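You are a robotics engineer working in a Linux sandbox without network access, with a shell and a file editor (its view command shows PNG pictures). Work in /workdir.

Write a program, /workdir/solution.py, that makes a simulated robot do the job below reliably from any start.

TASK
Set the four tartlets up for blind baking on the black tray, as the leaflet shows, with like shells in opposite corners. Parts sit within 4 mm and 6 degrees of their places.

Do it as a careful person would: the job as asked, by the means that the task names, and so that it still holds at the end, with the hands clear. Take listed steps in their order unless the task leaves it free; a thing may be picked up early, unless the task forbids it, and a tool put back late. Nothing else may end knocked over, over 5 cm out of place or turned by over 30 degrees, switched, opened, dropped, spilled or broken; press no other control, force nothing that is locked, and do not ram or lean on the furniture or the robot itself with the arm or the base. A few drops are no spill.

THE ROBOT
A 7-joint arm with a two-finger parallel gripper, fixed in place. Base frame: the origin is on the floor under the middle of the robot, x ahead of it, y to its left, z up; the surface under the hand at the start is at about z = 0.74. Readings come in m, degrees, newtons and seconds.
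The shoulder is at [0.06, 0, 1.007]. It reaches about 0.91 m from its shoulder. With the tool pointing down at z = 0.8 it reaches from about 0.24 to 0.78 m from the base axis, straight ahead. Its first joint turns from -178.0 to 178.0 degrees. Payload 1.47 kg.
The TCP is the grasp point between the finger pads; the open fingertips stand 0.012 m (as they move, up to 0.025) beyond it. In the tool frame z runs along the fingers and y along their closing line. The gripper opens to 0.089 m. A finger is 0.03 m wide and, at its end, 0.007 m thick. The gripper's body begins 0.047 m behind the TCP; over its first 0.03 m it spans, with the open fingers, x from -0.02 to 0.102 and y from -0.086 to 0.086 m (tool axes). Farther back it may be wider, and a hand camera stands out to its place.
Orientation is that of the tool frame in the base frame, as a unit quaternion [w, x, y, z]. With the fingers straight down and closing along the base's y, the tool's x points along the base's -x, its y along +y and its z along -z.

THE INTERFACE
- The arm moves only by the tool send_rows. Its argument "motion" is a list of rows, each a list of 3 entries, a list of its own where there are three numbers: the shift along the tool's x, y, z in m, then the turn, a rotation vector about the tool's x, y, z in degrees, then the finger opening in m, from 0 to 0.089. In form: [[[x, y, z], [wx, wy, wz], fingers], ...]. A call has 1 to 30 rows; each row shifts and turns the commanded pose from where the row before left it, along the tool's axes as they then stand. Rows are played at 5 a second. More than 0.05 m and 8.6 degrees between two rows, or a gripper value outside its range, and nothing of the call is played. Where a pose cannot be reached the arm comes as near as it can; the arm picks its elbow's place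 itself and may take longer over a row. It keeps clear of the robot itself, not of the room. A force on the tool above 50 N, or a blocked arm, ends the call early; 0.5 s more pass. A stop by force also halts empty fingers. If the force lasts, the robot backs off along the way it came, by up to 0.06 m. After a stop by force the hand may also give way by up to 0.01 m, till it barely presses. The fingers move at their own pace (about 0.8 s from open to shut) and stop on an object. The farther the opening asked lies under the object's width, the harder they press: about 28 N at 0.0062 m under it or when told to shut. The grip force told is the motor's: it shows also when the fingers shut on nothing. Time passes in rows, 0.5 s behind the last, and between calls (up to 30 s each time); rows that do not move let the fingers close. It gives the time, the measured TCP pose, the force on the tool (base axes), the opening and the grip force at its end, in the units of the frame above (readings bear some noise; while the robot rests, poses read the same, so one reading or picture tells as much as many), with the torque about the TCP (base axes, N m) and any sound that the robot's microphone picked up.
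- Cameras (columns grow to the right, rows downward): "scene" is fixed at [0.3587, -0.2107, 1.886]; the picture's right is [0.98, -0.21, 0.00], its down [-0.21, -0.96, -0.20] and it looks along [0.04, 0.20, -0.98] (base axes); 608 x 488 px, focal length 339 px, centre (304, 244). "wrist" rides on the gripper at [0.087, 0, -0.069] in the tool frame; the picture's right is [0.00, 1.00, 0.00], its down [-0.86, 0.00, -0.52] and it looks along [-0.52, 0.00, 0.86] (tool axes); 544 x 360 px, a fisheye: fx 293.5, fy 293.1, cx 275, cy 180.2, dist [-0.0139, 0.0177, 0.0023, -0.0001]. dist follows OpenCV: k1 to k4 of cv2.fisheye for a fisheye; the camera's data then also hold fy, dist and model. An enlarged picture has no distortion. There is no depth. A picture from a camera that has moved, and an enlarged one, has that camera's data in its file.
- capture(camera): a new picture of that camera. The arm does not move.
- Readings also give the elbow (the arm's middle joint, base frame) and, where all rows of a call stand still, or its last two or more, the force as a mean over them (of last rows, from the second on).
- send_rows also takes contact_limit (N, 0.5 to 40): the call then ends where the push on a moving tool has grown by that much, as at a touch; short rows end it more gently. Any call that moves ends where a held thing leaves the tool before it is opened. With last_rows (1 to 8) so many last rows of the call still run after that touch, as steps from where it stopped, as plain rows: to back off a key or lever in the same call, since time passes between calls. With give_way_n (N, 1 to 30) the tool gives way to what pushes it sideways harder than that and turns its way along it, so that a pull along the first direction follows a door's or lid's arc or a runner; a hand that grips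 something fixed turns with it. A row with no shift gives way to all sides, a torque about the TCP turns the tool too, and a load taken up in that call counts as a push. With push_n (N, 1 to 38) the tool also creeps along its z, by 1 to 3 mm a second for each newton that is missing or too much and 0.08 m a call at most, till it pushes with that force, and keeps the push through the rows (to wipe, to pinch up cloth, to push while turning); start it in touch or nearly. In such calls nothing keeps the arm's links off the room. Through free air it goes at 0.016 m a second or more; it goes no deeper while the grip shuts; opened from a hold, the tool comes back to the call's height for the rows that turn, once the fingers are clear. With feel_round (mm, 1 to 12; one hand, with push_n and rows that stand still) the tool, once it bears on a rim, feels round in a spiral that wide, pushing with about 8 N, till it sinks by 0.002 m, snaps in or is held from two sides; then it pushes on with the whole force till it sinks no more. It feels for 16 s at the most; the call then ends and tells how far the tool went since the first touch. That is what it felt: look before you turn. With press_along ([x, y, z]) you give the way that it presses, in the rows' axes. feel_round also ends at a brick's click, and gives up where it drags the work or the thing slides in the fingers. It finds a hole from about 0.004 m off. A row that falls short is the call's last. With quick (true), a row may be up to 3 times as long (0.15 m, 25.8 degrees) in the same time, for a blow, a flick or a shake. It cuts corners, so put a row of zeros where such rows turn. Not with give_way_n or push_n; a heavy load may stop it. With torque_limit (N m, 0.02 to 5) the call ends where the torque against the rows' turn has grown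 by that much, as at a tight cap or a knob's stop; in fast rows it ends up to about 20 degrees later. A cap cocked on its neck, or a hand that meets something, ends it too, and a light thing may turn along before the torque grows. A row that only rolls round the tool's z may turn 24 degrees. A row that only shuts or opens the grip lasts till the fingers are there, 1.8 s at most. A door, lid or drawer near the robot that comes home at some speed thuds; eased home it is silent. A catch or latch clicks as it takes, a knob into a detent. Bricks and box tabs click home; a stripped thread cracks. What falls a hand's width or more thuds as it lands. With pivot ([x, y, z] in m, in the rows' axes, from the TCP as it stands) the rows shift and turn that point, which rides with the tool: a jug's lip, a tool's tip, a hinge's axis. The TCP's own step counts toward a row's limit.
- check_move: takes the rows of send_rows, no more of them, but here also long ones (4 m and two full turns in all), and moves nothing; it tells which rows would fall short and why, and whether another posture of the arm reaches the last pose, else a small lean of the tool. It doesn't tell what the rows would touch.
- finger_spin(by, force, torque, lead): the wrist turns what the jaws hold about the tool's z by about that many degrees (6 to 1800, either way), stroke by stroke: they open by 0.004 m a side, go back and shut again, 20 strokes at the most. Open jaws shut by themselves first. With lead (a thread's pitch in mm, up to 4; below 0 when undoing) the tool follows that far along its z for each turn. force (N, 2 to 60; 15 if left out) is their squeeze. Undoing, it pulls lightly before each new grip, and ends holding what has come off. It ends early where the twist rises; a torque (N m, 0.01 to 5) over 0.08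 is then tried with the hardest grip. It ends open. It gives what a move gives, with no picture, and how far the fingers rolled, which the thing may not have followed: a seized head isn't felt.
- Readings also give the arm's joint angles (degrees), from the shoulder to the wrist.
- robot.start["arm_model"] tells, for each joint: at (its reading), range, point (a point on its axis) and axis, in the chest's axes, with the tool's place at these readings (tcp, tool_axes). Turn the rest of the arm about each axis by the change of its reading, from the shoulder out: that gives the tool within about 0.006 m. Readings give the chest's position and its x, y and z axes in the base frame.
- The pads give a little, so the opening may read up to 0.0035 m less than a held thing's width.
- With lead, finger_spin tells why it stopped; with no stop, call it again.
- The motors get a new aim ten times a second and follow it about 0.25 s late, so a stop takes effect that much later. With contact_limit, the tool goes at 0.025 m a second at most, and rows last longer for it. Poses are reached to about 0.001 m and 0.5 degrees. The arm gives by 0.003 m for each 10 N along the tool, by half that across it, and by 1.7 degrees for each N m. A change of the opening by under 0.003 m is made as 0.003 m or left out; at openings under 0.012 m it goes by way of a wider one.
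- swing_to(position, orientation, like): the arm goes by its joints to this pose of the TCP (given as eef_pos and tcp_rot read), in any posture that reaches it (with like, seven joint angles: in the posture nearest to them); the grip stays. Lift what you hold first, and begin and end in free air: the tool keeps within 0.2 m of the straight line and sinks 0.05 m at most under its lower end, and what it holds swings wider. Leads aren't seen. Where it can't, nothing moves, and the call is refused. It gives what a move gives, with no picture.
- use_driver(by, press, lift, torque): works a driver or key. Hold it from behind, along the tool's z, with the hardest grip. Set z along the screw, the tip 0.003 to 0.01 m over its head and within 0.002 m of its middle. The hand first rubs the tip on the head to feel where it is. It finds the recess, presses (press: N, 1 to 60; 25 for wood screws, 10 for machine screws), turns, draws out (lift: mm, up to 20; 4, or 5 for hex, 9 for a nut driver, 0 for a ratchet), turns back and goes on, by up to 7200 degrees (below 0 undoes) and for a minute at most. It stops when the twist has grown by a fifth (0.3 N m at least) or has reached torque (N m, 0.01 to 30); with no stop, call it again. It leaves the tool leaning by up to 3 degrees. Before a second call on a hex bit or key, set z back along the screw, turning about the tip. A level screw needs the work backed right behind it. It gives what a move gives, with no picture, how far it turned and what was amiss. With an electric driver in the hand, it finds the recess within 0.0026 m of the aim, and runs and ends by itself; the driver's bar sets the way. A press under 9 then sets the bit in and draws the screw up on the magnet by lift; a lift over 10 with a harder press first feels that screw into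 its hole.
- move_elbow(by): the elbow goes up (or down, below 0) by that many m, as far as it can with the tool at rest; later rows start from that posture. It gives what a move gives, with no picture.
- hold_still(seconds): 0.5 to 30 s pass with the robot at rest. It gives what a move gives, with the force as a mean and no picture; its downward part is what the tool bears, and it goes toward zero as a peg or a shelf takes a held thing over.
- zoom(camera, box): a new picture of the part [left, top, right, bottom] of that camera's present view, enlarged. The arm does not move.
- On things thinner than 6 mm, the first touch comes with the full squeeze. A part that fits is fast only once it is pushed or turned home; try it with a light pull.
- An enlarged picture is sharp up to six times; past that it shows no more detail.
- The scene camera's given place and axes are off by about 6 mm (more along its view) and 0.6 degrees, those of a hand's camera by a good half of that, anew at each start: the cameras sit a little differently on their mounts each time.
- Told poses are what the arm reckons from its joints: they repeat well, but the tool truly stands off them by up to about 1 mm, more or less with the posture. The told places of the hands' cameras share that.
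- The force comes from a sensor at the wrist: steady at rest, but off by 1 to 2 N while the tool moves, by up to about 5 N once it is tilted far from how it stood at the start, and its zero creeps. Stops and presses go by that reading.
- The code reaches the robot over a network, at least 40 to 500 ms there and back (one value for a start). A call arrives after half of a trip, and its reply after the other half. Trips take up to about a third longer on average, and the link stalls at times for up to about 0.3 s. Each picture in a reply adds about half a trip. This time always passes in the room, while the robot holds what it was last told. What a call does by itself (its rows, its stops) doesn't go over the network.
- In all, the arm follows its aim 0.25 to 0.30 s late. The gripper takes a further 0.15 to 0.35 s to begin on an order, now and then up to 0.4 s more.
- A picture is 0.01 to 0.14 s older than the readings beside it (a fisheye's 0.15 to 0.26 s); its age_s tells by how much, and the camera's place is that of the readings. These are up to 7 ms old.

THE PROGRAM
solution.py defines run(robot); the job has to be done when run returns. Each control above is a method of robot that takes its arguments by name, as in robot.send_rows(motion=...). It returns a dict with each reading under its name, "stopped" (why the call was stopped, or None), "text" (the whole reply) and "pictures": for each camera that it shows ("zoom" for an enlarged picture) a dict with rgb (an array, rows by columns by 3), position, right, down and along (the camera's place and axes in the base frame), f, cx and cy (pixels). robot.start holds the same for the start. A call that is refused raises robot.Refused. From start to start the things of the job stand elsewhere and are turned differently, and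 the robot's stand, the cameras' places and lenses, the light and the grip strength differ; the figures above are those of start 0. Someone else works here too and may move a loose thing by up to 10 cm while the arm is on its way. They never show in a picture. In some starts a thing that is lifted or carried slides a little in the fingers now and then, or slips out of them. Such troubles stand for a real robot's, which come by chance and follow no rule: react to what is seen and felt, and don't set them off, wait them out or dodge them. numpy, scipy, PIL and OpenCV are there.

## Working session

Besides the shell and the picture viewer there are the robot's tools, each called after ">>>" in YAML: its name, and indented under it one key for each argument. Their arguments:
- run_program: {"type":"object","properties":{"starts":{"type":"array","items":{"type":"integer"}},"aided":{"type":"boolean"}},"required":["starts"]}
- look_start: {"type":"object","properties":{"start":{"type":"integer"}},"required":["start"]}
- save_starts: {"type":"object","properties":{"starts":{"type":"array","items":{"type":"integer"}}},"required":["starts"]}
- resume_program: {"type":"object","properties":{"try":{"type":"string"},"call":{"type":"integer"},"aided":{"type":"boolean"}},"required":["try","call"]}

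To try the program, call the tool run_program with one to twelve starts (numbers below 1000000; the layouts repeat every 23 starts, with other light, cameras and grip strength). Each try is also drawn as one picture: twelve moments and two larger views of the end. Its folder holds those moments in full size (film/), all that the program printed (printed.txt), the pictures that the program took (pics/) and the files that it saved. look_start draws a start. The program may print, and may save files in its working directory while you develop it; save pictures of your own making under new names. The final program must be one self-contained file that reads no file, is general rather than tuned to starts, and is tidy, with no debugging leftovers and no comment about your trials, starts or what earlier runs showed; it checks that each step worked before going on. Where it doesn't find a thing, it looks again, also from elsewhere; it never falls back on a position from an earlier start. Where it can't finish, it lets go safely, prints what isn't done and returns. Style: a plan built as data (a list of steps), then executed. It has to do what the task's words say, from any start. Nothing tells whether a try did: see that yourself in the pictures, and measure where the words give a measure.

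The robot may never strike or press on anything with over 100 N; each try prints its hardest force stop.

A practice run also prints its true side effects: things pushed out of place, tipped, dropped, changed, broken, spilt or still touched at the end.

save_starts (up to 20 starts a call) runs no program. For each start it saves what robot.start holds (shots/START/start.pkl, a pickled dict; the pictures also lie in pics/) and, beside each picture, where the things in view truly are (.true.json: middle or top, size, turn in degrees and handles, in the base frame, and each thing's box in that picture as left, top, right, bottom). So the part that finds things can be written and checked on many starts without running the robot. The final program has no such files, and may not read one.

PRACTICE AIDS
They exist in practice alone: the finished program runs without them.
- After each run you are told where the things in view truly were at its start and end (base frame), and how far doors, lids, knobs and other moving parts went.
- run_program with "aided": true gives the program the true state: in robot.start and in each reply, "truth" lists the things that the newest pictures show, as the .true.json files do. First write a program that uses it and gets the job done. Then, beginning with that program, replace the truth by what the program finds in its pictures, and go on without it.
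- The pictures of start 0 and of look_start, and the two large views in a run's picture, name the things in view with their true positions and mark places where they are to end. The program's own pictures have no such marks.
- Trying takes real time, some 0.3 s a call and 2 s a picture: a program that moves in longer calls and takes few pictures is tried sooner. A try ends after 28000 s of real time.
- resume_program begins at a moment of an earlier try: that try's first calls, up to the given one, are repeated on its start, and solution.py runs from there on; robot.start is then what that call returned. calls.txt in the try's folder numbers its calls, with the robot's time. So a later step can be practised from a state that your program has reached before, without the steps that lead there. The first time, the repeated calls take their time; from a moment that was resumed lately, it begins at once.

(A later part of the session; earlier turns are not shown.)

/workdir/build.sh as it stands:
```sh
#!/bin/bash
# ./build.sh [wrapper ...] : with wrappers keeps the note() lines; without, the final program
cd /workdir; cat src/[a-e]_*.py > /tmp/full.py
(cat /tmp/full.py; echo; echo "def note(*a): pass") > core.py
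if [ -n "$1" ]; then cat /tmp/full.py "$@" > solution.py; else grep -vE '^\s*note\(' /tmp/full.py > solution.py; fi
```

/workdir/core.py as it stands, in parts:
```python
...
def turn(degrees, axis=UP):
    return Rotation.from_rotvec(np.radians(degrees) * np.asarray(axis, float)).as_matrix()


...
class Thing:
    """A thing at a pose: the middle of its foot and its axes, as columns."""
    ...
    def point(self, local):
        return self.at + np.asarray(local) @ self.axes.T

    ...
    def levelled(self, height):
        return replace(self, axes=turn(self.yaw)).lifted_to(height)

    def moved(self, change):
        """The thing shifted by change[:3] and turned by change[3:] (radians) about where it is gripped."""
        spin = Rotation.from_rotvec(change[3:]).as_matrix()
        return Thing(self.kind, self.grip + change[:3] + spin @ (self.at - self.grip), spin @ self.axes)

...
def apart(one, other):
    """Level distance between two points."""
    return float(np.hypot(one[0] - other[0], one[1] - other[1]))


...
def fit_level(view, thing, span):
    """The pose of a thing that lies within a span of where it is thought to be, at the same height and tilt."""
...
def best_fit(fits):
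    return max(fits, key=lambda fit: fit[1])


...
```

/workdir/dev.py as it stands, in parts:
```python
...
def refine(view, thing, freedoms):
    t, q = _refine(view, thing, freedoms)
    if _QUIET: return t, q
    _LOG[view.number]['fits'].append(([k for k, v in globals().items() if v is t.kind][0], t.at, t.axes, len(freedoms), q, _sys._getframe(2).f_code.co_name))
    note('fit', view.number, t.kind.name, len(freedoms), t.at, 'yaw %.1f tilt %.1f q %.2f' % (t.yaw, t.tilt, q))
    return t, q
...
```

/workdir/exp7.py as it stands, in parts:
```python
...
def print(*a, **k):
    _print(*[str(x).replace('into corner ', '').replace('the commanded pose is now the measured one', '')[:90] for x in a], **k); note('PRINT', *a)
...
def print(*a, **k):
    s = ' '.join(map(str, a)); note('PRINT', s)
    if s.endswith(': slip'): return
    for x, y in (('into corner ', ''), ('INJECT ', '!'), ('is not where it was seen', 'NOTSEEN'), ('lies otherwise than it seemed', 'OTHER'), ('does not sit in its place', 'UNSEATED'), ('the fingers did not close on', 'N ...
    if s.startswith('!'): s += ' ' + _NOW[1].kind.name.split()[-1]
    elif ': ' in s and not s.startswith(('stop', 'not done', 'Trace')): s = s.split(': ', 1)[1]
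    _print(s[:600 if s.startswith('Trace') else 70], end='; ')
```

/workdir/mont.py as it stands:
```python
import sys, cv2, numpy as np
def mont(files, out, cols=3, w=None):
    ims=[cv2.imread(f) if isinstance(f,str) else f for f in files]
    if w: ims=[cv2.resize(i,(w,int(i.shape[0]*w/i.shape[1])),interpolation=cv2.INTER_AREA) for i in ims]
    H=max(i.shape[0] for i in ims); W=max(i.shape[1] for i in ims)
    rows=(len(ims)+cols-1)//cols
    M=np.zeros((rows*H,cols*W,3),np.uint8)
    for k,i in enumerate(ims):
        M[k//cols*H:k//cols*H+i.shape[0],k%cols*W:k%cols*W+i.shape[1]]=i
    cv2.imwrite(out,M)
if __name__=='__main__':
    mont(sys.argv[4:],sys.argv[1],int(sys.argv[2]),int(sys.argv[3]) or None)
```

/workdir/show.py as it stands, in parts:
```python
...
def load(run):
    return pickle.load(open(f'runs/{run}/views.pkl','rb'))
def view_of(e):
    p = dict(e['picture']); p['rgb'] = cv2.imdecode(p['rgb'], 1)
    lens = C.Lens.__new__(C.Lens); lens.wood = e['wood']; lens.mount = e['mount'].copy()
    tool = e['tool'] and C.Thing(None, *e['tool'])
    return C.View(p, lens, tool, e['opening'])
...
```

```bash
cd /workdir && cat src/e_job.py
```

```text
# -------------------------------------------------------------------------------------- the job

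TRAVEL_HEIGHT = 0.06        # of the fingertips, or of what they hold, over the table
STANDOFF = 0.014            # of the fingertips over a thing while it is looked at
UPRIGHT_REACH, MOST_LEAN_TO_PLACE = 0.71, 10
GOOD_FIT = 0.55
ATTEMPTS = 12
SURVEYS = (     # headings, reach, height over the shoulder and lean of the hand
    ((-45, -10, 25, 60, 95), 0.5, 0.113, 35),
    ((100, 70, 40, 10, -20, -50), 0.44, 0.15, 40),
    ((-48, -24, 0, 24, 48, 72, 96), 0.5, 0.07, 28))
CALIBRATION_VIEWS = (   # twist, height and side step of the hand over a loose bottom
    (0, 0.15, 0.08), (-85, 0.15, 0), (-85, 0.05, 0), (0, 0.05, 0), (85, 0.05, 0), (85, 0.15, 0))


class Job:
    """Carries the plan out, step by step, and mends what goes wrong."""

    def __init__(self, robot):
        self.hand, self.scene = Hand(robot), None
        self.held = None        # the thing in the fingers, in the tool's axes
        self.refuge = None      # a free spot for the held thing, and the hand's yaw there

    # -- getting to know the table

    def prepare(self):
        for survey in SURVEYS:
            try:
                views = self.survey(*survey)
                self.scene = Scene(views)
                self.calibrate()
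                self.scene = Scene(views)
                return
            except Trouble as trouble:
                print(f"looking again: {trouble}")
                note("TROUBLE", trouble)
        raise Trouble("the table could not be made out")

    def survey(self, headings, reach, height, lean):
        hand, shots = self.hand, []
        if hand.tool.at[2] < TABLE + 0.15:
            hand.move(hand.pose.shifted(UP * 0.12))
        for heading in headings:
            hand.swing(Pose(SHOULDER + turn(heading) @ [reach, 0, height], heading, lean))
            shots.append(hand.capture())
        hand.lens = Lens([picture for picture, _, _ in shots])
        return [View(picture, hand.lens, tool, opening) for picture, tool, opening in shots]

    def calibrate(self):
        """Finds how the camera sits on its mount, from a loose bottom seen from several sides."""
        hand = self.hand
        discs = [thing for thing in self.scene.loose if thing.kind is BOTTOM and thing.at[2] > TABLE]
        if not discs:
            raise Trouble("no loose bottom is to be seen on the rail")
        disc = min(discs, key=lambda thing: abs(apart(thing.at, SHOULDER) - 0.45))
        heading, marks, sightings = bearing(disc.at - SHOULDER), ring(BOTTOM.radius, BOTTOM.height, count=12)[0], []
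        hand.swing(Pose(SHOULDER + turn(heading) @ [0.45, 0, -0.05], heading))
        for twist, height, aside in CALIBRATION_VIEWS:
            pose = Pose(disc.at + UP * height, heading + twist)
            hand.move(pose.shifted(aside * pose.axes[:, 1]), opening=WIDE)
            view = hand.look_at((disc.at, 0.045))
            rough = Chart([view], disc.at, 0.05, 0.001, RAIL_HEIGHT).find(BOTTOM, 0.4)
            if not rough:
                raise Trouble("the loose bottom is not where it was seen")
            found, _ = refine(view, fit_level(view, rough[0].lifted_to(RAIL_HEIGHT), 0.006)[0], ROUND_MOVES)
            sightings.append((view, view.pixels(found.point(marks))))

        def misfit(values):
            """In mm at the disc; a mount far off its told place counts against it."""
            hand.lens.mount, foot = values[:6], np.array([*values[6:], disc.at[2]])
            errors = [(view.pixels(foot + marks) - pixels).ravel() * np.linalg.norm(foot - view.eye) / view.picture["f"]
                      for view, pixels in sightings]
            return np.r_[np.concatenate(errors) / 0.001, values[:3] / 0.004, values[3:6] / 0.007]
        errors = misfit(least_squares(misfit, np.r_[np.zeros(6), disc.at[:2]], x_scale=1e-3).x)
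        note("calibrated", hand.lens.mount * 1000, np.sqrt(np.mean(errors[:-6] ** 2)))
        if np.sqrt(np.mean(errors[:-6] ** 2)) > 0.8:
            raise Trouble("the views of the loose bottom do not agree")

    def look_from_above(self, point, height, yaw=None):
        """A wide view straight down on a point, or as nearly so as the hand has room for."""
        heading, reach = bearing(point - SHOULDER), max(apart(point, SHOULDER), 0.26 + 0.8 * height)
        eyes = [SHOULDER + turn(heading) @ [reach - less, 0, TABLE + height - SHOULDER[2]]
                for less in np.arange(0, 0.4, 0.04)]
        yaws = [heading] if yaw is None else [yaw, heading + wrap(yaw - heading) / 2, heading]
        self.travel(self.scene.best_view(self.hand.looking_down(eye, yaw) for eye in eyes for yaw in yaws), WIDE)
        return self.hand.look()

    def sweep(self, near):
        """Views of the table and their maps: first round a point, then part by part, the nearest part first."""
        points = [SHOULDER + turn(heading) @ [reach, 0, 0] for heading in range(-50, 101, 30) for reach in (0.5, 0.7)]
        for point in [near] + sorted(points, key=lambda point: apart(point, near)):
            view = self.look_from_above(point, 0.3)
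            yield view, Chart([view], view.eye, 0.36, 0.0025)

    def search(self, kind):
        """Looks for the missing things of a kind. Much is grey, so a loose bottom must also show its outline."""
        scene, sightings = self.scene, []
        for view, chart in self.sweep(self.hand.tool.at):
            for thing in chart.find(kind, 0.4):
                with suppress(Trouble):
                    belief = fit_resting(view, thing, 0.008, scene.supports(thing))[1] if kind is BOTTOM else 1.0
                    sightings.append((belief - 0.16 * scene.misses(thing), thing))
                    note("sighted", kind.name, thing.at[:2], sightings[-1][0])
            sightings.sort(key=lambda sighting: -sighting[0])
            scene.adopt(thing for belief, thing in sightings if belief > 0.7)
            if not scene.missing(kind):
                return
        scene.adopt(thing for _, thing in sightings)

    def find_tray(self, yaw):
        """A view from straight above the tray, and its pose there; it is looked for if it has been moved."""
        known, pattern = self.scene.tray, FRAME if self.scene.placed else TRAY
        sightings = (rough for _, chart in self.sweep(known.at) for rough in chart.find(pattern, 0.4))
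        for rough in chain([known], sightings):
            rough = Thing(TRAY, rough.at, turn(known.yaw + wrap(rough.yaw - known.yaw, 180)))
            view = self.look_from_above(rough.at, 0.19, yaw)
            tray, quality = fit_tray(view, rough)
            if quality > 0.7:
                return view, tray
        raise Trouble("the tray is not to be found")

    def measure_tray(self, yaw=None):
        """Measures the tray and, in the same view, what lies open on it. What is not seen gets a closer look."""
        scene, unseen = self.scene, []
        view, tray = self.find_tray(yaw)
        scene.move_tray(tray)
        for step in scene.uncovered():
            thing, quality = fit_level(view, scene.placed[step], 0.004)
            note("top", step, tray.local(thing.at)[:2] * 1000 - 1000 * HOLE_OFFSET * (step.corner or (0, 0)), quality)
            if quality > 0.45:
                scene.placed[step] = thing
            elif step.corner:
                unseen.append(step)
        for step in unseen:
            self.check_again(step)

    # -- moving about

    @property
    def carried(self):
        """The held thing, where it is now."""
        return self.hand.tool.absolute(self.held)

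    def carrying(self, foot, yaw):
        """The pose of the hand that has the held thing upright with its foot at a point."""
        axis = self.held.axes[:, 2]
        pose = Pose(foot, yaw, float(np.degrees(np.arctan2(axis[0], -axis[2]))))
        return pose.shifted(-pose.axes @ self.held.at)

    def travel(self, goal, opening=None):
        """Rises over everything on the table, goes across, round the leaflet and the stand, and comes down."""
        if self.hand.winding > 60 and not self.held:
            self.hand.unwind()
        start, leaflet = self.hand.pose, obstacle_points(self.scene.leaflet)
        height = TABLE + TRAVEL_HEIGHT + (start.at[2] - self.carried.at[2] if self.held else 0.025)
        first, last = (pose.shifted(UP * max(height - pose.at[2], 0)) for pose in (start, goal))

        def drawn_in(pose, reach):
            way = (pose.at - SHOULDER) * [1, 1, 0]
            return pose.shifted(way * min(reach / np.linalg.norm(way) - 1, 0))

        def gap(route):
            poses = [a.towards(b, share) for a, b in zip(route, route[1:]) for share in np.linspace(0, 1, 12)]
            return min(min(pose.clearance(leaflet, WIDE) for pose in poses), 0.035)
        detours = [[first, drawn_in(first, reach), drawn_in(last, reach), last] for reach in (0.62, 0.54, 0.46)]
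        path = [start, *max([[first, last]] + detours, key=gap), goal]
        path = [b for a, b in zip(path, path[1:]) if np.linalg.norm(a.at - b.at) > 0.001 or b is goal]
        self.hand.move(*path, opening=opening, pace=0.03 if self.held else 0.04)

    # -- picking up and putting down

    def examine(self, thing):
        """The exact pose of a thing that the hand stands over."""
        view = self.hand.look() if thing.kind is FRAME else self.hand.look_at((thing.at + UP * 0.01, 0.05))
        found, quality = fit_resting(view, thing, 0.008, self.scene.supports(thing))
        note("examined", found.at, found.tilt, quality)
        if quality < max(GOOD_FIT - 0.05 * self.scene.misses(thing), 0.45):
            self.scene.missed.append(thing)
            raise Trouble(f"the {thing.kind.name} is not where it was seen")
        if thing.kind.fluted:
            found.axes = found.axes @ turn(flute_yaw(view, found) - found.yaw)
        return found

    def pick(self, thing, grasp):
        """Takes a loose thing, and gives where it lay."""
        hand, scene, kind = self.hand, self.scene, thing.kind
        over = kind.height - kind.grip_height + kind.bite
        scene.loose.remove(thing)
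        scene.failed_grasps.append(grasp)
        self.travel(grasp.backed(over + STANDOFF + (0.03 if kind is FRAME else 0)),
                    WIDE if kind in (FRAME, WEIGHT) else approach_opening(kind) + 0.006)
        found = self.examine(thing)
        if scene.needs_pinch(found) != scene.needs_pinch(thing) or found.tilt > thing.tilt + PROPPED:
            scene.failed_grasps.pop()
            scene.loose.append(found)
            raise Trouble(f"the {kind.name} lies otherwise than it seemed")
        grasp = scene.grasp(found, grasp.yaw + (found.yaw - thing.yaw if kind is FRAME else 0), grasp.lean)
        hand.move(grasp.backed(over + STANDOFF), opening=approach_opening(kind), pace=0.02)
        if hand.feel(grasp) and hand.tool.at[2] > grasp.at[2] + 0.002:
            raise Trouble(f"the fingers met something on the way to the {kind.name}")
        if scene.needs_pinch(found):
            hand.pinch(kind.grip_width + 0.004)
            hand.pinch(kind.grip_width - 0.004)
        else:
            hand.fingers(kind.grip_width - kind.squeeze)
        if not hand.gripping or abs(hand.opening - kind.grip_width) > 0.005:
            raise Trouble(f"the fingers did not close on the {kind.name}")
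        scene.failed_grasps.pop()
        self.held = hand.tool.relative(found)
        self.held.at[1] -= hand.tool.local(found.grip)[1]     # the fingers have centred it
        return found

    def lower(self, goal, force):
        """Lowers the held thing until it touches; gives how far over the goal that was."""
        self.hand.feel(goal, force, 0.0017)
        if not self.hand.gripping:
            raise Trouble(f"the {self.held.kind.name} has left the fingers")
        note("touch", (self.hand.tool.at - goal.at) * 1000)
        return self.hand.tool.at[2] - goal.at[2]

    def let_go(self):
        kind, self.held = self.held.kind, None
        self.hand.fingers(kind.grip_width + 0.007)

    def put_aside(self):
        """Puts the held thing down at its refuge."""
        hand, (spot, yaw) = self.hand, self.refuge
        self.travel(self.carrying(spot.at + UP * 0.02, yaw))
        self.lower(self.carrying(spot.at + UP * 0.0015, yaw), 3)
        self.scene.loose.append(replace(spot, axes=turn(self.carried.yaw)))
        self.let_go()
        hand.move(hand.pose.backed(0.04))

    def restage(self, thing, spot):
        """Moves a thing to a spot on the table from where it can be taken well."""
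        grasp, yaw = self.scene.choose_grasp(thing, spot)
        self.refuge = spot, yaw
        self.pick(thing, grasp)
        self.put_aside()
        return self.scene.loose[-1]

    def fetch(self, step):
        """Picks up a thing for a step, and gives the yaw of the hand to set it down with."""
        scene, kind = self.scene, step.kind
        things = [thing for thing in scene.loose if thing.kind is kind]
        if not things:
            raise Trouble(f"no {kind.name} is to be found")
        thing = min(things, key=lambda thing: (not scene.on_tray(thing), apart(thing.at, SHOULDER)))
        if scene.on_tray(thing) or thing.tilt > PROPPED:
            came_from = self.refuge and self.refuge[0].kind is kind
            thing = self.restage(thing, self.refuge[0] if came_from else scene.free_spot(thing))
        grasp, yaw = scene.choose_grasp(thing, scene.place_of(step))
        if kind is FRAME:
            self.measure_tray(yaw)
            grasp, yaw = scene.choose_grasp(thing, scene.place_of(step))
        elif grasp.lean > MOST_LEAN_TO_PLACE and apart(thing.at, SHOULDER) > UPRIGHT_REACH:
            thing = self.restage(thing, scene.free_spot(thing))
            grasp, yaw = scene.choose_grasp(thing, scene.place_of(step))
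        self.refuge = self.pick(thing, grasp), self.hand.pose.yaw
        return yaw

    # -- setting things in their places

    def set_frame(self, step, yaw):
        """Lowers the frame into the tray. Caught on the rim, it slopes down to the side where there is room."""
        hand, place = self.hand, self.scene.place_of(step)
        self.travel(self.carrying(place.at + UP * 0.036, yaw))
        aside, guesses = np.zeros(3), [place.axes @ [*corner, 0] for corner in CORNERS]
        for _ in range(7):
            view = hand.look()
            frame, quality = fit_free(view, self.carried, 0.004, self.carried.at[2] - TABLE - np.array([0, 0.005]))
            if quality < 0.4:
                raise Trouble("the frame cannot be made out in the fingers")
            self.held = hand.tool.relative(frame)
            goal = self.carrying(place.at + aside, hand.pose.yaw + wrap(place.yaw - frame.yaw, 180))
            hand.move(goal.shifted(UP * 0.02), pace=0.02)
            if self.lower(goal.shifted(UP * -0.001), 4) < 0.0025:
                break
            frame, _ = fit_free(hand.look(), self.carried, 0.004, PERCHES)
            note("perch", frame.at, frame.tilt, frame.axes[:2, 2])
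            if is_seated(frame):
                break
            if frame.tilt > 1.2:
                aside = aside + 0.002 * frame.axes[:, 2] * [1, 1, 0] / np.hypot(*frame.axes[:2, 2])
            else:
                guesses.append(guesses.pop(0))
                aside = 0.002 * guesses[0]
            hand.move(hand.pose.shifted(UP * 0.025), pace=0.02)
        else:
            raise Trouble("the frame does not go into the tray")
        self.let_go()
        hand.move(hand.pose.shifted(UP * 0.04))
        self.check_frame(step, yaw)

    def check_frame(self, step, yaw=None):
        scene, place = self.scene, self.scene.place_of(step)
        view = self.look_from_above(place.at, 0.19, yaw)
        frame, quality = fit_free(view, place, 0.006, PERCHES)
        note("check", step, frame.at - place.at, frame.tilt, quality)
        if quality < GOOD_FIT or not is_seated(frame):
            raise Trouble("the frame does not lie flat in the tray")
        scene.tray = Thing(TRAY, frame.at, turn(frame.yaw)).lifted_to(0.0)
        scene.placed[step] = frame.levelled(FRAME.seat)

    def sight_socket(self, view, step):
        """The step's place as a view shows it."""
        place, socket = self.scene.place_of(step), self.scene.vessel(step)
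        seen, quality = fit_level(view, socket, 0.005)
        if quality < 0.45:
            raise Trouble(f"the {socket.kind.name} is not where it was seen")
        return replace(place, at=place.at + seen.at - socket.at)

    def set_round(self, step, yaw):
        """Lowers a round thing into its socket, and lets go before the fingers land on anything."""
        hand, kind, place = self.hand, step.kind, self.scene.place_of(step)
        if kind.fluted:
            yaw += wrap(place.yaw - self.carried.yaw - yaw + hand.pose.yaw, 360 / FLUTES)
        viewing = self.carrying(place.lifted_to(TRAVEL_HEIGHT).at - 0.03 * turn(yaw)[:, 0], yaw)
        self.travel(viewing)
        place = self.sight_socket(hand.look_at((self.carried.grip, 0.04), (place.at + UP * 0.01, 0.045)), step)
        aim = replace(place, at=place.at + self.scene.correction(step))
        goal, above = self.carrying(aim.at, yaw), self.carrying(aim.lifted_to(0.036).at, yaw)
        lean = np.radians(goal.lean)
        lowest = goal.at[2] - fingertip(kind.grip_width) * np.cos(lean) - 0.015 * abs(np.sin(lean))
        goal = goal.shifted(UP * max(0.001, TABLE + kind.brim + 0.002 - lowest))
        hand.move(above.shifted(UP * 0.01), above, pace=0.02)
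        if self.lower(goal, 3) > 0.008:
            raise Trouble(f"the {kind.name} met something above its place")
        self.let_go()
        hand.move(hand.pose.shifted(UP * 0.035), viewing.shifted(0.01 * turn(yaw)[:, 0]), pace=0.03)
        self.check_round(step, hand.look_at((place.at + UP * 0.01, 0.045)), place)

    def check_round(self, step, view, place):
        """Counts a thing as placed if it sits level in its place, and as loose if it only lies near it."""
        scene, kind = self.scene, step.kind
        scene.placed.pop(step, None)
        scene.loose = [thing for thing in scene.loose if thing not in scene.strays(step)]
        thing, quality = fit_resting(view, place, 0.004, [kind.seat])
        note("check", step, (thing.at - place.at) * 1000, thing.tilt, quality)
        if quality < 0.5:
            if kind is BOTTOM and Chart([view], place.at, 0.01, 0.001, kind.seat).mask("black").mean() < 0.5:
                scene.loose.append(place)       # something covers the hole of the tin
            raise Trouble(f"the {kind.name} is not to be made out in its place")
        aside = apart(thing.at, place.at)
        if thing.tilt > PROPPED or aside > (0.0026 if kind is BOTTOM else 0.004) or thing.at[2] > place.at[2] + 0.004:
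            scene.loose.append(thing)
            raise Trouble(f"the {kind.name} does not sit in its place")
        scene.placed[step] = thing

    def check_again(self, step):
        """Goes back to a step's place and checks it."""
        if step.kind is FRAME:
            self.check_frame(step)
            self.scene.loose = [thing for thing in self.scene.loose if thing.kind is not FRAME]
        else:
            place = self.scene.place_of(step)
            yaws = bearing(place.at - SHOULDER) + np.array([0, 40, -40, 80, -80])
            poses = (Pose(place.lifted_to(0.09).at - 0.025 * turn(yaw)[:, 0], yaw) for yaw in yaws)
            self.travel(self.scene.best_view(poses), WIDE)
            view = self.hand.look_at((place.at + UP * 0.01, 0.045))
            self.check_round(step, view, self.sight_socket(view, step) if step.kind is BOTTOM else place)

    def free_bottom(self, step):
        """Levels a loose bottom that is wedged in its tin: the tin goes down over the frame's knob and up again."""
        hand, scene, tin_step = self.hand, self.scene, Step(TIN, step.corner)
        knob, tin = scene.placed[Step(FRAME)].point(UP * FRAME.height), scene.placed[tin_step]
        grasp, _ = scene.choose_grasp(tin, tin)
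        self.refuge = scene.free_spot(tin), grasp.yaw
        scene.loose.append(scene.placed.pop(tin_step))
        self.pick(tin, grasp)
        self.travel(self.carrying(knob + UP * 0.016, grasp.yaw))
        low = self.carrying(knob - UP * 0.013, grasp.yaw)
        self.lower(low, 3)
        hand.move(*(low.shifted(0.0028 * way) for way in ring(1, 0, count=8)[1][[*range(8), 0]]), low)
        hand.move(low.shifted(UP * 0.016), pace=0.002)
        self.set_round(tin_step, grasp.yaw)
        self.check_again(step)

    # -- the steps

    def free_hand(self):
        """Leaves the hand empty and clear above the things."""
        hand = self.hand
        if self.held and hand.gripping:
            if hand.winding > 60:
                hand.unwind()
            self.put_aside()
        self.held = None
        if hand.gripping:
            hand.fingers(min(hand.opening + 0.008, WIDE))
        if hand.tool.at[2] < TABLE + 0.08:
            hand.move(hand.pose.shifted(UP * (TABLE + 0.09 - hand.tool.at[2])))

    def carry_out(self, step):
        scene = self.scene
        if scene.strays(step):
            with suppress(Trouble):
                return self.check_again(step)
        if step.kind is BOTTOM and scene.strays(step):
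            return self.free_bottom(step)
        yaw = self.fetch(step)
        return (self.set_frame if step.kind is FRAME else self.set_round)(step, yaw)

    def undone(self):
        return [step for step in PLAN if not self.scene or step not in self.scene.placed]

    def work(self):
        """Does the first step that is not done, till none is left. The tray is measured after each layer."""
        scene, troubles, measured = self.scene, Counter(), True
        while self.undone() or not measured:
            step = (self.undone() or PLAN[-1:])[0]
            note("STEP", step)
            try:
                self.free_hand()
                if scene.missing(step.kind):
                    self.search(step.kind)
                if measured:
                    self.carry_out(step)
                    measured = step.corner not in (None, CORNERS[-1])
                else:
                    self.measure_tray()
                    measured = True
            except Trouble as trouble:
                print(f"{step}: {trouble}")
                note("TROUBLE", trouble)
                troubles[step] += 1
                measured = not scene.placed
                if troubles[step] == ATTEMPTS:
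                    raise Trouble(f"{step} failed {ATTEMPTS} times") from trouble

    def withdraw(self):
        self.free_hand()
        heading = bearing(self.hand.tool.at - SHOULDER)
        self.travel(Pose(SHOULDER + turn(heading) @ [0.42, 0, -0.03], heading), WIDE)


def run(robot):
    job = Job(robot)
    try:
        job.prepare()
        job.work()
    except Trouble as trouble:
        print(f"stopping: {trouble}")
    if job.scene:
        try:
            job.withdraw()
        except Trouble as trouble:
            print(f"the hand could not withdraw: {trouble}")
    print("not done: " + "; ".join(map(str, job.undone())) if job.undone() else "the four tartlets are set up")
```

```bash
cd /workdir && cat dev.py exp7.py cfg.py cfg0.py ed.py acc.py show.py
```

```text
# ---- development wrapper (not part of the final program)
import pickle as _pickle, sys as _sys
class _Logged:
    def __init__(s, robot): s._r = robot; s.start = robot.start; s.Refused = robot.Refused; s.n = 0; s.out = open('trace.txt', 'w'); s.truth = None; s.last = robot.start
    def __getattr__(s, name):
        f = getattr(s._r, name)
        def call(**kw):
            r = f(**kw); s.n += 1
            if 'truth' in r: s.truth = r['truth']
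            if 'eef_pos' in r:
                s.last = r
                o = ''
                if s.truth and r['gripper_force'] > 2:
                    things = s.truth['things'] if isinstance(s.truth, dict) else s.truth
                    x = min(things, key=lambda x: np.linalg.norm(np.subtract(x['centre'], r['eef_pos'])))
                    w, *v = r['tcp_rot']; rel = Rotation.from_quat([*v, w]).inv().apply(np.subtract(x['centre'], r['eef_pos']))
                    if np.linalg.norm(rel) < .06: o = f"IN {x['name'][:9]} {np.round(rel * 1000).astype(int)} tilt{x['tilt']}"
                s.out.write(f"{s.n} {_sys._getframe(3).f_code.co_name} {name} {len(kw.get('motion', []))} {o} t{r['time_s']} p{r['eef_pos']} F{r['ft_force']} T{r['wrist_torque']} o{r['opening']} g{r['gripper_force']} q{[int(q) for q in r['joint angles']]} {r['stopped'] or ''} {[l for l in r['text'].splitlines() if 'sound' in l or 'hear' in l] or ''}\n")
            else: s.out.write(f"{s.n} {name}\n")
            s.out.flush()
            return r
        return call
_LOG = []; _ROBOT = None
def note(*a):
    _ROBOT.out.write('   # ' + ' '.join(np.array2string(np.round(x, 4), suppress_small=True, max_line_width=300) if isinstance(x, np.ndarray) else str(np.round(x, 4)) if isinstance(x, (np.ndarray, float)) else str(x) for x in a) + '\n'); _ROBOT.out.flush()
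_view_init = View.__init__
def _init(self, picture, lens, tool=None, opening=None):
    _view_init(self, picture, lens, tool, opening); self.number = len(_LOG)
    p = dict(picture); p['rgb'] = cv2.imencode('.png', p['rgb'])[1]
    _LOG.append(dict(picture=p, wood=lens.wood, mount=lens.mount.copy(), tool=tool and (tool.at, tool.axes), opening=opening, call=_ROBOT.n, truth=_ROBOT.truth, fits=[]))
    note('view', self.number)
View.__init__ = _init
_refine = refine
def refine(view, thing, freedoms):
    t, q = _refine(view, thing, freedoms)
    if _QUIET: return t, q
    _LOG[view.number]['fits'].append(([k for k, v in globals().items() if v is t.kind][0], t.at, t.axes, len(freedoms), q, _sys._getframe(2).f_code.co_name))
    note('fit', view.number, t.kind.name, len(freedoms), t.at, 'yaw %.1f tilt %.1f q %.2f' % (t.yaw, t.tilt, q))
    return t, q
_QUIET = []; _fit_free = fit_free
def fit_free(view, thing, span, heights):
    _QUIET.append(1)
    try: t, q = _fit_free(view, thing, span, heights)
    finally: _QUIET.pop()
    _LOG[view.number]['fits'].append(([k for k, v in globals().items() if v is t.kind][0], t.at, t.axes, 6, q, 'free'))
    note('free', view.number, t.kind.name, t.at, 'yaw %.1f tilt %.1f q %.2f' % (t.yaw, t.tilt, q))
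    return t, q
class _P(_pickle.Pickler):
    def persistent_id(s, o): return next((k for k, v in globals().items() if v is o), None) if isinstance(o, Kind) else None
class _U(_pickle.Unpickler):
    def persistent_load(s, k): return globals()[k]
import io as _io
_STATES = {}; _carry = Job.carry_out
def _carry_out(self, step):
    pack = lambda t: t and (t.kind, t.at, t.axes); sc = self.scene; b = _io.BytesIO()
    _P(b).dump(dict(wood=self.hand.lens.wood, mount=self.hand.lens.mount, fixed=[pack(t) for t in (sc.tray, sc.rail, sc.leaflet)], loose=[pack(t) for t in sc.loose], placed=[(s.kind, s.corner, pack(t)) for s, t in sc.placed.items()]))
    _STATES[_ROBOT.n] = b.getvalue(); note('state at call', _ROBOT.n)
    return _carry(self, step)
Job.carry_out = _carry_out
def _resume(robot, blob):
    shot = robot.capture(camera='wrist'); robot.start = dict(robot.hold_still(seconds=0.5), pictures=shot['pictures'])
    job = Job(robot); d = _U(_io.BytesIO(blob)).load(); job.hand.asked = round(job.hand.opening, 3)
    job.hand.lens = Lens.__new__(Lens); job.hand.lens.wood, job.hand.lens.mount = d['wood'], d['mount']
    sc = job.scene = Scene.__new__(Scene); sc.tray, sc.rail, sc.leaflet = (Thing(*t) for t in d['fixed']); sc.failed_grasps, sc.missed = [], []
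    sc.loose = [Thing(*t) for t in d['loose']]; sc.placed = {Step(k, c): Thing(*t) for k, c, t in d['placed']}
    return job
_run = run
def run(robot):
    global _ROBOT
    _ROBOT = _Logged(robot)
    try: _run(_ROBOT)
    except Exception:
        import traceback; print(traceback.format_exc()[-600:]); _ROBOT.capture(camera='scene')
    finally: _pickle.dump(_LOG, open('views.pkl', 'wb')); _pickle.dump(_STATES, open('states.pkl', 'wb'))

# random fault injection
_RNG = None; _FAULT = {}; _DONE = set(); _NOW = [None]
_co = Job.carry_out
def _co2(self, step):
    global _RNG
    if _RNG is None:
        _RNG = np.random.default_rng(int(abs(sum(_ROBOT.start['pictures']['scene']['rgb'][5].ravel().astype(int)))) + SEED)
        for s in PLAN:
            if _RNG.random() < RATE: _FAULT[s] = str(_RNG.choice(KINDS if s.kind is not FRAME else ['early', 'offset', 'mid']))
    _NOW[0] = _FAULT.get(step) if step not in _DONE else None; _NOW[1:] = [step]
    if _NOW[0] == 'tray':
        _DONE.add(step); t = self.scene.tray; print('INJECT tray')
        self.scene.move_tray(Thing(TRAY, t.at + turn(_RNG.uniform(120, 240))[:, 0] * .07, turn(t.yaw + 8)))
    return _co(self, step)
Job.carry_out = _co2
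_tr = Job.travel
def _travel(self, goal, opening=None):
    if self.held and _NOW[0] in ('early', 'mid') and _sys._getframe(1).f_code.co_name.startswith('set_'):
        hand, kind = self.hand, _NOW[0]; _NOW[0] = None; _DONE.add(_NOW[1])
        up = hand.pose.shifted(UP * (_RNG.uniform(.02, .045) if kind == 'early' else TABLE + TRAVEL_HEIGHT - self.carried.at[2]))
        hand.move(up, pace=.03)
        share = _RNG.uniform(.1, 1)
        if kind == 'mid': hand.move(up.towards(goal.shifted(UP * (up.at[2] - goal.at[2])), share), pace=.03)
        hand.fingers(hand.opening + .006); print('INJECT', kind, np.round(share, 1), end=' ')
        raise Trouble('slip')
    return _tr(self, goal, opening)
Job.travel = _travel
_ss = Job.sight_socket; _cr = Job.check_round; _lo = Job.lower
def _ss2(self, view, step):
    place = self._true = _ss(self, view, step)
    if _NOW[0] == 'offset':
        _NOW[0] = None; _DONE.add(step); d = _RNG.uniform(.004, .008); print('INJECT offset', step.kind.name, round(d * 1000), end=' ')
        return replace(place, at=place.at + turn(_RNG.uniform(0, 360))[:, 1] * d)
    return place
Job.sight_socket = _ss2
def _cr2(self, step, view, place):
    if _sys._getframe(1).f_code.co_name == 'set_round': place = self._true
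    try: _cr(self, step, view, place)
    finally:
        if _ROBOT.truth:
            key = {TIN: 'fluted', BOTTOM: 'loose', WEIGHT: 'weight'}.get(step.kind, 'shell')
            x = min((x for x in _ROBOT.truth if key in x['name']), key=lambda x: apart(x['centre'], place.at), default=None)
            if x:
                note('TRUTH', x['name'], x['centre'], x['tilt'], step in self.scene.placed)
                if x['tilt'] > 2 and apart(x['centre'], place.at) < .03: print('[tilt', x['tilt'], 'ACCEPTED]' if step in self.scene.placed else 'caught]', end=' ')
Job.check_round = _cr2
_mt = Job.measure_tray
def _mt2(self, yaw=None):
    _mt(self, yaw)
    if _NOW[0] == 'offset' and _NOW[1].kind is FRAME and yaw is not None:
        _NOW[0] = None; _DONE.add(_NOW[1]); print('INJECT frame offset'); self.scene.tray.at = self.scene.tray.at + turn(_RNG.uniform(0, 360))[:, 1] * .0035
Job.measure_tray = _mt2
_print = print
def print(*a, **k):
    _print(*[str(x).replace('into corner ', '').replace('the commanded pose is now the measured one', '')[:90] for x in a], **k); note('PRINT', *a)
_pr2 = print; _last = [None]
def print(*a, **k):
    s = ' '.join(map(str, a)); note('PRINT', s)
    if s.endswith(': slip'): return
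    for x, y in (('into corner ', ''), ('INJECT ', '!'), ('is not where it was seen', 'NOTSEEN'), ('lies otherwise than it seemed', 'OTHER'), ('does not sit in its place', 'UNSEATED'), ('the fingers did not close on', 'NOGRIP')): s = s.replace(x, y)
    if s.startswith('!'): s += ' ' + _NOW[1].kind.name.split()[-1]
    elif ': ' in s and not s.startswith(('stop', 'not done', 'Trace')): s = s.split(': ', 1)[1]
    _print(s[:600 if s.startswith('Trace') else 70], end='; ')
SEED, RATE, KINDS = 0, .4, ['early', 'mid', 'mid', 'offset', 'tray', 'early', 'mid', 'offset']
SEED, RATE, KINDS = 0, 0, []
def sub(f, a, b):
    s = open(f).read(); assert s.count(a) == 1, (f, a[:60], s.count(a)); open(f, 'w').write(s.replace(a, b))
def between(f, a, b, new):
    s = open(f).read(); i = s.index(a); j = s.index(b, i) if b else len(s); open(f, 'w').write(s[:i] + new + s[j:])
A, B, C, D, E = (f'src/{n}.py' for n in ('a_model', 'b_sight', 'c_hand', 'd_scene', 'e_job'))
import sys, glob, pickle, numpy as np
import core as C
def final(d):
    L=pickle.load(open(d+'/views.pkl','rb')); seen={}
    for e in L:
        for x in e['truth'] or []:
            if 'tray' in x['name']: seen['tray']=x
    if 'tray' not in seen: return
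    tray=C.Thing(None,np.array(seen['tray']['centre']),C.turn(seen['tray']['yaw'])); out={}
    for e in L:
        for x in e['truth'] or []:
            l=tray.local(x['centre'])[:2]; k=x['name'].split()[-1]
            if k=='frame' and np.hypot(*l)<.01: out[k,0]=l*1000; out['fyaw']=C.wrap(x['yaw']-tray.yaw,180)
            for c in C.CORNERS:
                if k!='frame' and np.hypot(*(l-C.HOLE_OFFSET*c))<.01 and x['centre'][2]<.77: out[k,c]=(l-C.HOLE_OFFSET*c)*1000
    return out
if __name__=='__main__':
  A={}
  for d in sorted(sum((glob.glob('runs/'+p) for p in sys.argv[1:]),[])):
    o=final(d)
    if not o or ('frame',0) not in o: continue
    print(d[5:],'frame %.1f/%d'%(np.hypot(*o['frame',0]),o['fyaw']),*[k+' '+' '.join('%.1f'%np.hypot(*o[k,c]) if (k,c) in o else '-' for c in C.CORNERS) for k in('tin','shell','weight')],sep=' | ')
    for k,p in (('tin','frame'),('bottom','tin'),('shell','tin'),('weight','shell')):
        for c in C.CORNERS:
            if (k,c) in o and (p=='frame' or (p,c) in o): A.setdefault(k,[]).append(np.hypot(*(o[k,c]-o[(p,0) if p=='frame' else (p,c)])))
  for k,v in A.items(): print(k,'vs parent',np.round(np.percentile(v,[50,90,100]),1))
import sys, pickle, cv2, numpy as np
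import core as C
from mont import mont
def load(run):
    return pickle.load(open(f'runs/{run}/views.pkl','rb'))
def view_of(e):
    p = dict(e['picture']); p['rgb'] = cv2.imdecode(p['rgb'], 1)
    lens = C.Lens.__new__(C.Lens); lens.wood = e['wood']; lens.mount = e['mount'].copy()
    tool = e['tool'] and C.Thing(None, *e['tool'])
    return C.View(p, lens, tool, e['opening'])
def draw(e, fits=True, scale=1, extra=()):
    v = view_of(e); img = np.ascontiguousarray(v.picture['rgb'][..., ::-1])
    img = cv2.resize(img, None, fx=scale, fy=scale, interpolation=cv2.INTER_CUBIC)
    things = [C.Thing(getattr(C, f[0]), f[1], f[2]) for f in e['fits']] if fits else []
    for t, col in zip(things + list(extra), [(0,0,255),(0,255,0),(255,0,0),(255,0,255),(0,255,255)]*9):
        pts = t.point(t.outline(v.eye)[0])
        for (x, y), s in zip((v.pixels(pts) + .5) * scale, v.shows(pts)):
            if s: cv2.circle(img, (int(x), int(y)), 1, col, -1)
    return img
if __name__ == '__main__':
    run, cols, w = sys.argv[1], int(sys.argv[2]), int(sys.argv[3]); L = load(run); files = []
    for a in sys.argv[4:]:
        n = int(a.rstrip('n')); img = draw(L[n], not a.endswith('n'), 2 if w > 600 else 1)
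        cv2.imwrite(f'/tmp/v{a}.png', img); files.append(f'/tmp/v{a}.png')
    mont(files, '/tmp/m.png', cols, w)
```

```bash
cd /workdir && ls runs | tail -8; grep -nE "STEP|TROUBLE|PRINT|examined|sighted|grasp|# view" runs/025_start94/trace.txt | head -90 | cut -c1-200
```

```text
024_start77
024_start78
024_start79
024_start80
025_start92
025_start93
025_start94
025_start95
16:   # view 0
17:   # view 1
18:   # view 2
19:   # view 3
20:   # view 4
29:   # view 5
34:   # view 6
39:   # view 7
44:   # view 8
49:   # view 9
54:   # view 10
62:   # STEP frame into the tray
64:   # grasp frame 0.0 0 5.7267 0.1909
67:   # view 11
75:   # grasp frame 0.0 0 5.9621 0.1987
78:   # view 12
81:   # examined [0.2456 0.5487 0.74  ] 0.0 0.7003
88:   # PRINT INJECT mid 0.7
89:   # PRINT frame into the tray: slip
90:   # TROUBLE slip
91:   # STEP frame into the tray
94:   # view 13
96:   # sighted frame [0.3849 0.3975] 1.0
98:   # grasp frame 0.0 0 -3.9238 0.1308
101:   # view 14
108:   # examined [0.3876 0.3975 0.751 ] 0.0 0.4564
109:   # PRINT frame into the tray: the frame is not where it was seen
110:   # TROUBLE the frame is not where it was seen
111:   # STEP frame into the tray
114:   # view 15
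116:   # sighted frame [0.3855 0.3976] 0.84
118:   # grasp frame 0.0 0 -3.9657 3.1322
121:   # view 16
128:   # examined [0.3871 0.3972 0.751 ] 0.0 0.4282
129:   # PRINT frame into the tray: the frame is not where it was seen
130:   # TROUBLE the frame is not where it was seen
131:   # STEP frame into the tray
134:   # view 17
136:   # sighted frame [0.3854 0.3997] 0.68
139:   # view 18
141:   # sighted frame [0.3857 0.4008] 0.68
144:   # view 19
146:   # sighted frame [0.3899 0.397 ] 0.68
149:   # view 20
153:   # view 21
155:   # sighted frame [0.4848 0.786 ] 1.0
159:   # view 22
161:   # sighted frame [0.4405 0.3463] 1.0
163:   # grasp frame -80.0 0 0.6387 2.688
167:   # view 23
174:   # examined [0.4434 0.3378 0.744 ] 0.0 0.1843
175:   # PRINT frame into the tray: the frame is not where it was seen
176:   # TROUBLE the frame is not where it was seen
177:   # STEP frame into the tray
180:   # view 24
182:   # sighted frame [0.384 0.4  ] 0.68
185:   # view 25
187:   # sighted frame [0.3834 0.3995] 0.68
190:   # view 26
194:   # view 27
196:   # sighted frame [0.3888 0.3985] 0.68
199:   # view 28
201:   # sighted frame [0.3804 0.4117] 0.68
204:   # view 29
206:   # sighted frame [0.4832 0.783 ] 1.0
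210:   # view 30
212:   # sighted frame [ 0.8894 -0.2028] 1.0
214:   # grasp frame 10.065 39 -47.1845 21.4243
218:   # view 31
226:   # grasp frame 10.065 39 -47.415 21.432
230:   # view 32
233:   # examined [ 0.895  -0.2104  0.74  ] 0.0 0.0381
234:   # PRINT frame into the tray: the frame is not where it was seen
235:   # TROUBLE the frame is not where it was seen
236:   # STEP frame into the tray
239:   # view 33
243:   # view 34
245:   # sighted frame [ 0.9611 -0.1233] 1.0
247:   # PRINT frame into the tray: the frame is out of reach
248:   # TROUBLE the frame is out of reach
249:   # STEP frame into the tray
251:   # PRINT frame into the tray: the frame is out of reach
252:   # TROUBLE the frame is out of reach
253:   # STEP frame into the tray
255:   # PRINT frame into the tray: the frame is out of reach
256:   # TROUBLE the frame is out of reach
257:   # STEP frame into the tray
259:   # PRINT frame into the tray: the frame is out of reach
260:   # TROUBLE the frame is out of reach
261:   # STEP frame into the tray
```

```bash
cd /workdir && grep -nE "STEP|TROUBLE|PRINT|examined|sighted|# grasp" runs/025_start93/trace.txt | tail -50 | cut -c1-200; echo; grep -nE "STEP|TROUBLE|PRINT|examined|sighted|# grasp" runs/025_start92/trace.txt | tail -70 | cut -c1-200
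```

```text
895:   # examined [ 0.4174 -0.3401  0.754 ] 0.0 1.0
913:   # STEP loose bottom into corner (1, -1)
915:   # PRINT loose bottom into corner (1, -1): the loose bottom is out of reach
916:   # TROUBLE the loose bottom is out of reach
917:   # STEP loose bottom into corner (1, -1)
944:   # STEP loose bottom into corner (1, -1)
946:   # PRINT loose bottom into corner (1, -1): the loose bottom is out of reach
947:   # TROUBLE the loose bottom is out of reach
948:   # STEP loose bottom into corner (1, -1)
975:   # STEP loose bottom into corner (1, -1)
977:   # PRINT loose bottom into corner (1, -1): the loose bottom is out of reach
978:   # TROUBLE the loose bottom is out of reach
979:   # STEP loose bottom into corner (1, -1)
1006:   # STEP loose bottom into corner (1, -1)
1008:   # PRINT loose bottom into corner (1, -1): the loose bottom is out of reach
1009:   # TROUBLE the loose bottom is out of reach
1010:   # STEP loose bottom into corner (1, -1)
1037:   # STEP loose bottom into corner (1, -1)
1039:   # PRINT loose bottom into corner (1, -1): the loose bottom is out of reach
1040:   # TROUBLE the loose bottom is out of reach
1041:   # STEP loose bottom into corner (1, -1)
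1068:   # STEP loose bottom into corner (1, -1)
1070:   # PRINT loose bottom into corner (1, -1): the loose bottom is out of reach
1071:   # TROUBLE the loose bottom is out of reach
1072:   # STEP loose bottom into corner (1, -1)
1099:   # STEP loose bottom into corner (1, -1)
1101:   # PRINT loose bottom into corner (1, -1): the loose bottom is out of reach
1102:   # TROUBLE the loose bottom is out of reach
1103:   # STEP loose bottom into corner (1, -1)
1130:   # STEP loose bottom into corner (1, -1)
1132:   # PRINT loose bottom into corner (1, -1): the loose bottom is out of reach
1133:   # TROUBLE the loose bottom is out of reach
1134:   # STEP loose bottom into corner (1, -1)
1161:   # STEP loose bottom into corner (1, -1)
1163:   # PRINT loose bottom into corner (1, -1): the loose bottom is out of reach
1164:   # TROUBLE the loose bottom is out of reach
1165:   # STEP loose bottom into corner (1, -1)
1192:   # STEP loose bottom into corner (1, -1)
1194:   # PRINT loose bottom into corner (1, -1): the loose bottom is out of reach
1195:   # TROUBLE the loose bottom is out of reach
1196:   # STEP loose bottom into corner (1, -1)
1223:   # STEP loose bottom into corner (1, -1)
1225:   # PRINT loose bottom into corner (1, -1): the loose bottom is out of reach
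1226:   # TROUBLE the loose bottom is out of reach
1227:   # STEP loose bottom into corner (1, -1)
1254:   # STEP loose bottom into corner (1, -1)
1256:   # PRINT loose bottom into corner (1, -1): the loose bottom is out of reach
1257:   # TROUBLE the loose bottom is out of reach
1258:   # PRINT stopping: loose bottom into corner (1, -1) failed 12 times
1260:   # PRINT not done: loose bottom into corner (1, -1); cocoa shell into corner (1, 1); plain shell into corner (-1, 1); cocoa shell into corner (-1, -1); plain shell into corner (1, -1); pie weig

703:   # sighted tin [0.4526 0.3062] 1.0
704:   # sighted tin [0.4601 0.5262] 1.0
705:   # sighted tin [0.5551 0.1062] 1.0
720:   # sighted tin [0.4611 0.5296] 1.0
729:   # sighted tin [0.4605 0.5264] 1.0
730:   # sighted tin [0.453  0.3064] 1.0
740:   # sighted tin [0.4602 0.5287] 1.0
771:   # STEP tin into corner (-1, 1)
773:   # grasp tin -10.0 0 0.0 15.3333
779:   # examined [0.485  0.1057 0.74  ] 0.0 0.4125
780:   # PRINT tin into corner (-1, 1): the tin is not where it was seen
781:   # TROUBLE the tin is not where it was seen
782:   # STEP tin into corner (-1, 1)
787:   # sighted tin [0.5564 0.11  ] 1.0
788:   # sighted tin [0.4814 0.1075] -0.28
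789:   # sighted tin [0.4514 0.305 ] 1.0
793:   # sighted tin [0.5563 0.1088] 1.0
794:   # sighted tin [0.4813 0.1088] -0.28
795:   # sighted tin [0.4538 0.3063] 1.0
799:   # sighted tin [0.4518 0.3074] 1.0
800:   # sighted tin [0.4593 0.5249] 1.0
801:   # sighted tin [0.5568 0.1074] 1.0
812:   # sighted tin [0.4617 0.5282] 1.0
821:   # sighted tin [0.4602 0.5268] 1.0
822:   # sighted tin [0.4527 0.3068] 1.0
832:   # sighted tin [0.4606 0.5262] 1.0
861:   # STEP tin into corner (-1, 1)
863:   # grasp tin 70.0 0 0.0 15.933
869:   # examined [0.4833 0.1092 0.74  ] 0.0 0.4583
873:   # PRINT tin into corner (-1, 1): the fingers did not close on the tin
874:   # TROUBLE the fingers did not close on the tin
875:   # STEP tin into corner (-1, 1)
877:   # PRINT tin into corner (-1, 1): the hand was stopped in row 2: the held thing left the tool; the commanded pose is now the measured one
878:   # TROUBLE the hand was stopped in row 2: the held thing left the tool; the commanded pose is now the measured one
879:   # STEP tin into corner (-1, 1)
887:   # sighted tin [0.5514 0.1092] 1.0
888:   # sighted tin [0.4539 0.3067] 1.0
889:   # sighted tin [0.4814 0.1092] -0.28
893:   # sighted tin [0.5512 0.108 ] 1.0
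894:   # sighted tin [0.4812 0.1105] -0.28
895:   # sighted tin [0.4537 0.3055] 1.0
899:   # sighted tin [0.4515 0.3072] 1.0
900:   # sighted tin [0.4615 0.5247] 1.0
901:   # sighted tin [0.5515 0.1072] 1.0
912:   # sighted tin [0.4609 0.5286] 1.0
922:   # sighted tin [0.4597 0.5268] 1.0
923:   # sighted tin [0.4522 0.3068] 1.0
934:   # sighted tin [0.4601 0.5266] 1.0
964:   # STEP tin into corner (-1, 1)
966:   # grasp tin -70.0 0 0.0 17.6809
972:   # examined [0.4835 0.1109 0.74  ] 0.0 0.4292
973:   # PRINT tin into corner (-1, 1): the tin is not where it was seen
974:   # TROUBLE the tin is not where it was seen
975:   # STEP tin into corner (-1, 1)
980:   # sighted tin [0.5499 0.11  ] 1.0
981:   # sighted tin [0.4799 0.11  ] -0.44
982:   # sighted tin [0.4524 0.305 ] 1.0
986:   # sighted tin [0.5513 0.1078] 1.0
987:   # sighted tin [0.4813 0.1103] -0.44
988:   # sighted tin [0.4513 0.3053] 1.0
992:   # sighted tin [0.451  0.3064] 1.0
993:   # sighted tin [0.461  0.5264] 1.0
994:   # sighted tin [0.5535 0.1064] 1.0
1004:   # sighted tin [0.4616 0.5285] 1.0
1014:   # sighted tin [0.4596 0.5264] 1.0
1015:   # sighted tin [0.4521 0.3064] 1.0
1024:   # PRINT tin into corner (-1, 1): the hand cannot reach its pose
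1025:   # TROUBLE the hand cannot reach its pose
1026:   # PRINT stopping: tin into corner (-1, 1) failed 12 times
1031:   # PRINT not done: tin into corner (-1, 1); tin into corner (-1, -1); tin into corner (1, -1); loose bottom into corner (1, 1); loose bottom into corner (-1, 1); loose bottom into corner (-1, -
```

```bash
cd /workdir && grep -nE "STEP|TROUBLE|PRINT|examined|sighted|# grasp|state at" runs/025_start93/trace.txt | sed -n '1,400p' | awk -F: '$1>700 && $1<945' | cut -c1-200
```

```text
707:   # sighted loose bottom [0.6405 0.1639] 0.275
715:   # sighted loose bottom [ 0.3169 -0.4658] 0.2917
719:   # sighted loose bottom [ 0.6894 -0.6208] 0.3918
723:   # sighted loose bottom [ 0.7619 -0.5983] 0.4318
730:   # sighted loose bottom [ 0.8283 -0.5885] 0.8519
734:   # sighted loose bottom [ 0.6433 -0.5885] 0.1964
756:   # STEP loose bottom into corner (1, 1)
757:   # state at call 186
758:   # grasp loose bottom -40.0 0 -15.0 1.8333
764:   # examined [ 0.389  -0.1909  0.754 ] 0.0 1.0
782:   # STEP loose bottom into corner (-1, 1)
783:   # state at call 198
784:   # grasp loose bottom -20.0 0 0.0 0.6667
790:   # examined [ 0.403  -0.2656  0.754 ] 0.0 1.0
798:   # PRINT INJECT offset loose bottom 7
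810:   # PRINT [tilt 19 caught]
811:   # PRINT loose bottom into corner (-1, 1): the loose bottom does not sit in its place
812:   # TROUBLE the loose bottom does not sit in its place
813:   # STEP loose bottom into corner (-1, 1)
837:   # STEP loose bottom into corner (-1, 1)
838:   # state at call 213
847:   # PRINT [tilt 19 caught]
848:   # grasp tin 0.0 0 0.0 4.6865
857:   # examined [0.5311 0.0301 0.744 ] 0.0 0.8875
887:   # STEP loose bottom into corner (-1, -1)
888:   # state at call 233
889:   # grasp loose bottom -20.0 0 0.0 0.6667
895:   # examined [ 0.4174 -0.3401  0.754 ] 0.0 1.0
913:   # STEP loose bottom into corner (1, -1)
914:   # state at call 245
915:   # PRINT loose bottom into corner (1, -1): the loose bottom is out of reach
916:   # TROUBLE the loose bottom is out of reach
917:   # STEP loose bottom into corner (1, -1)
944:   # STEP loose bottom into corner (1, -1)
```

```bash
cd /workdir && cat > t17.py <<'EOF'
import sys, numpy as np, core as C, time
from show import load, view_of
def fit_free(view, thing, span, heights, rises=(0.005,)):
    slopes = [np.zeros(3)] + [C.turn(thing.yaw + angle)[:, 0] * rise / thing.kind.radius for angle in range(0, 360, 45) for rise in rises]
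    starts = [thing.levelled(height).moved(np.r_[0, 0, 0, slope]) for height in heights for slope in slopes]
    fits = sorted((C.fit_level(view, start, span) for start in starts), key=lambda fit: -fit[1])
    return C.best_fit(C.refine(view, near, C.ALL_MOVES if thing.kind in C.PATTERNS else C.ROUND_MOVES) for near, _ in fits[:4])
for run,kind,key in (('025_start92',C.TIN,'fluted'),('025_start94',C.FRAME,'frame')):
    L=load(run); n=0
    for i,e in enumerate(L):
        f=[f for f in e['fits'] if f[5]=='free' and getattr(C,f[0]) is kind and f[4]<.6]
        if not f or not e['truth']: continue
        t=C.Thing(kind,f[-1][1],f[-1][2]); x=min([x for x in e['truth'] if key in x['name']],key=lambda x:C.apart(x['centre'],t.at),default=None)
        if not x or C.apart(x['centre'],t.at)>.03: continue
        v=view_of(e); t0=time.time()
        r,q=fit_free(v,t,.008,np.arange(0,.02,.0045),(.005,.011))
        print(run,i,'old q%.2f'%f[-1][4],'new',r.point([0,0,kind.height/2]).round(4),'tilt %.1f q %.2f'%(r.tilt,q),'truth',x['centre'],x['tilt'],'%.1fs'%(time.time()-t0)); n+=1
        if n>3: break
EOF
./build.sh dev.py exp7.py cfg0.py; python t17.py
```

```text
025_start92 22 old q0.53 new [0.4867 0.1099 0.7593] tilt 19.6 q 0.59 truth [0.484, 0.108, 0.758] 23 1.3s
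025_start92 25 old q0.55 new [0.4865 0.1096 0.7594] tilt 20.0 q 0.59 truth [0.484, 0.108, 0.758] 23 1.2s
025_start92 40 old q0.52 new [0.4833 0.109  0.7571] tilt 22.5 q 0.84 truth [0.484, 0.108, 0.758] 23 1.2s
025_start92 55 old q0.52 new [0.4864 0.1098 0.7592] tilt 19.9 q 0.60 truth [0.484, 0.108, 0.758] 23 1.2s
```

```bash
cd /workdir && python show.py 025_start94 2 700 13 14 >/dev/null; python - <<'EOF'
from show import load
L=load('025_start94')
print([ (x['name'],x['centre'],x['tilt'],x['yaw']) for x in L[14]['truth'] or [] if 'frame' in x['name'] or 'tray' in x['name']], [(f[0],f[1].round(3),round(f[4],2),f[5]) for f in L[14]['fits']])
EOF
```

```text
[('baking tray', [0.426, 0.327, 0.749], 0, 133.0), ('tin frame', [0.386, 0.4, 0.773], 3, -40.0)] [('FRAME', array([0.387, 0.399, 0.758]), 0.39, '<genexpr>'), ('FRAME', array([0.387, 0.399, 0.754]), 0.4, '<genexpr>'), ('FRAME', array([0.388, 0.398, 0.751]), 0.46, '<genexpr>'), ('FRAME', array([0.386, 0.397, 0.747]), 0.35, '<genexpr>'), ('FRAME', array([0.385, 0.399, 0.744]), 0.28, '<genexpr>'), ('FRAME', array([0.387, 0.398, 0.753]), 0.61, 'free')]
```

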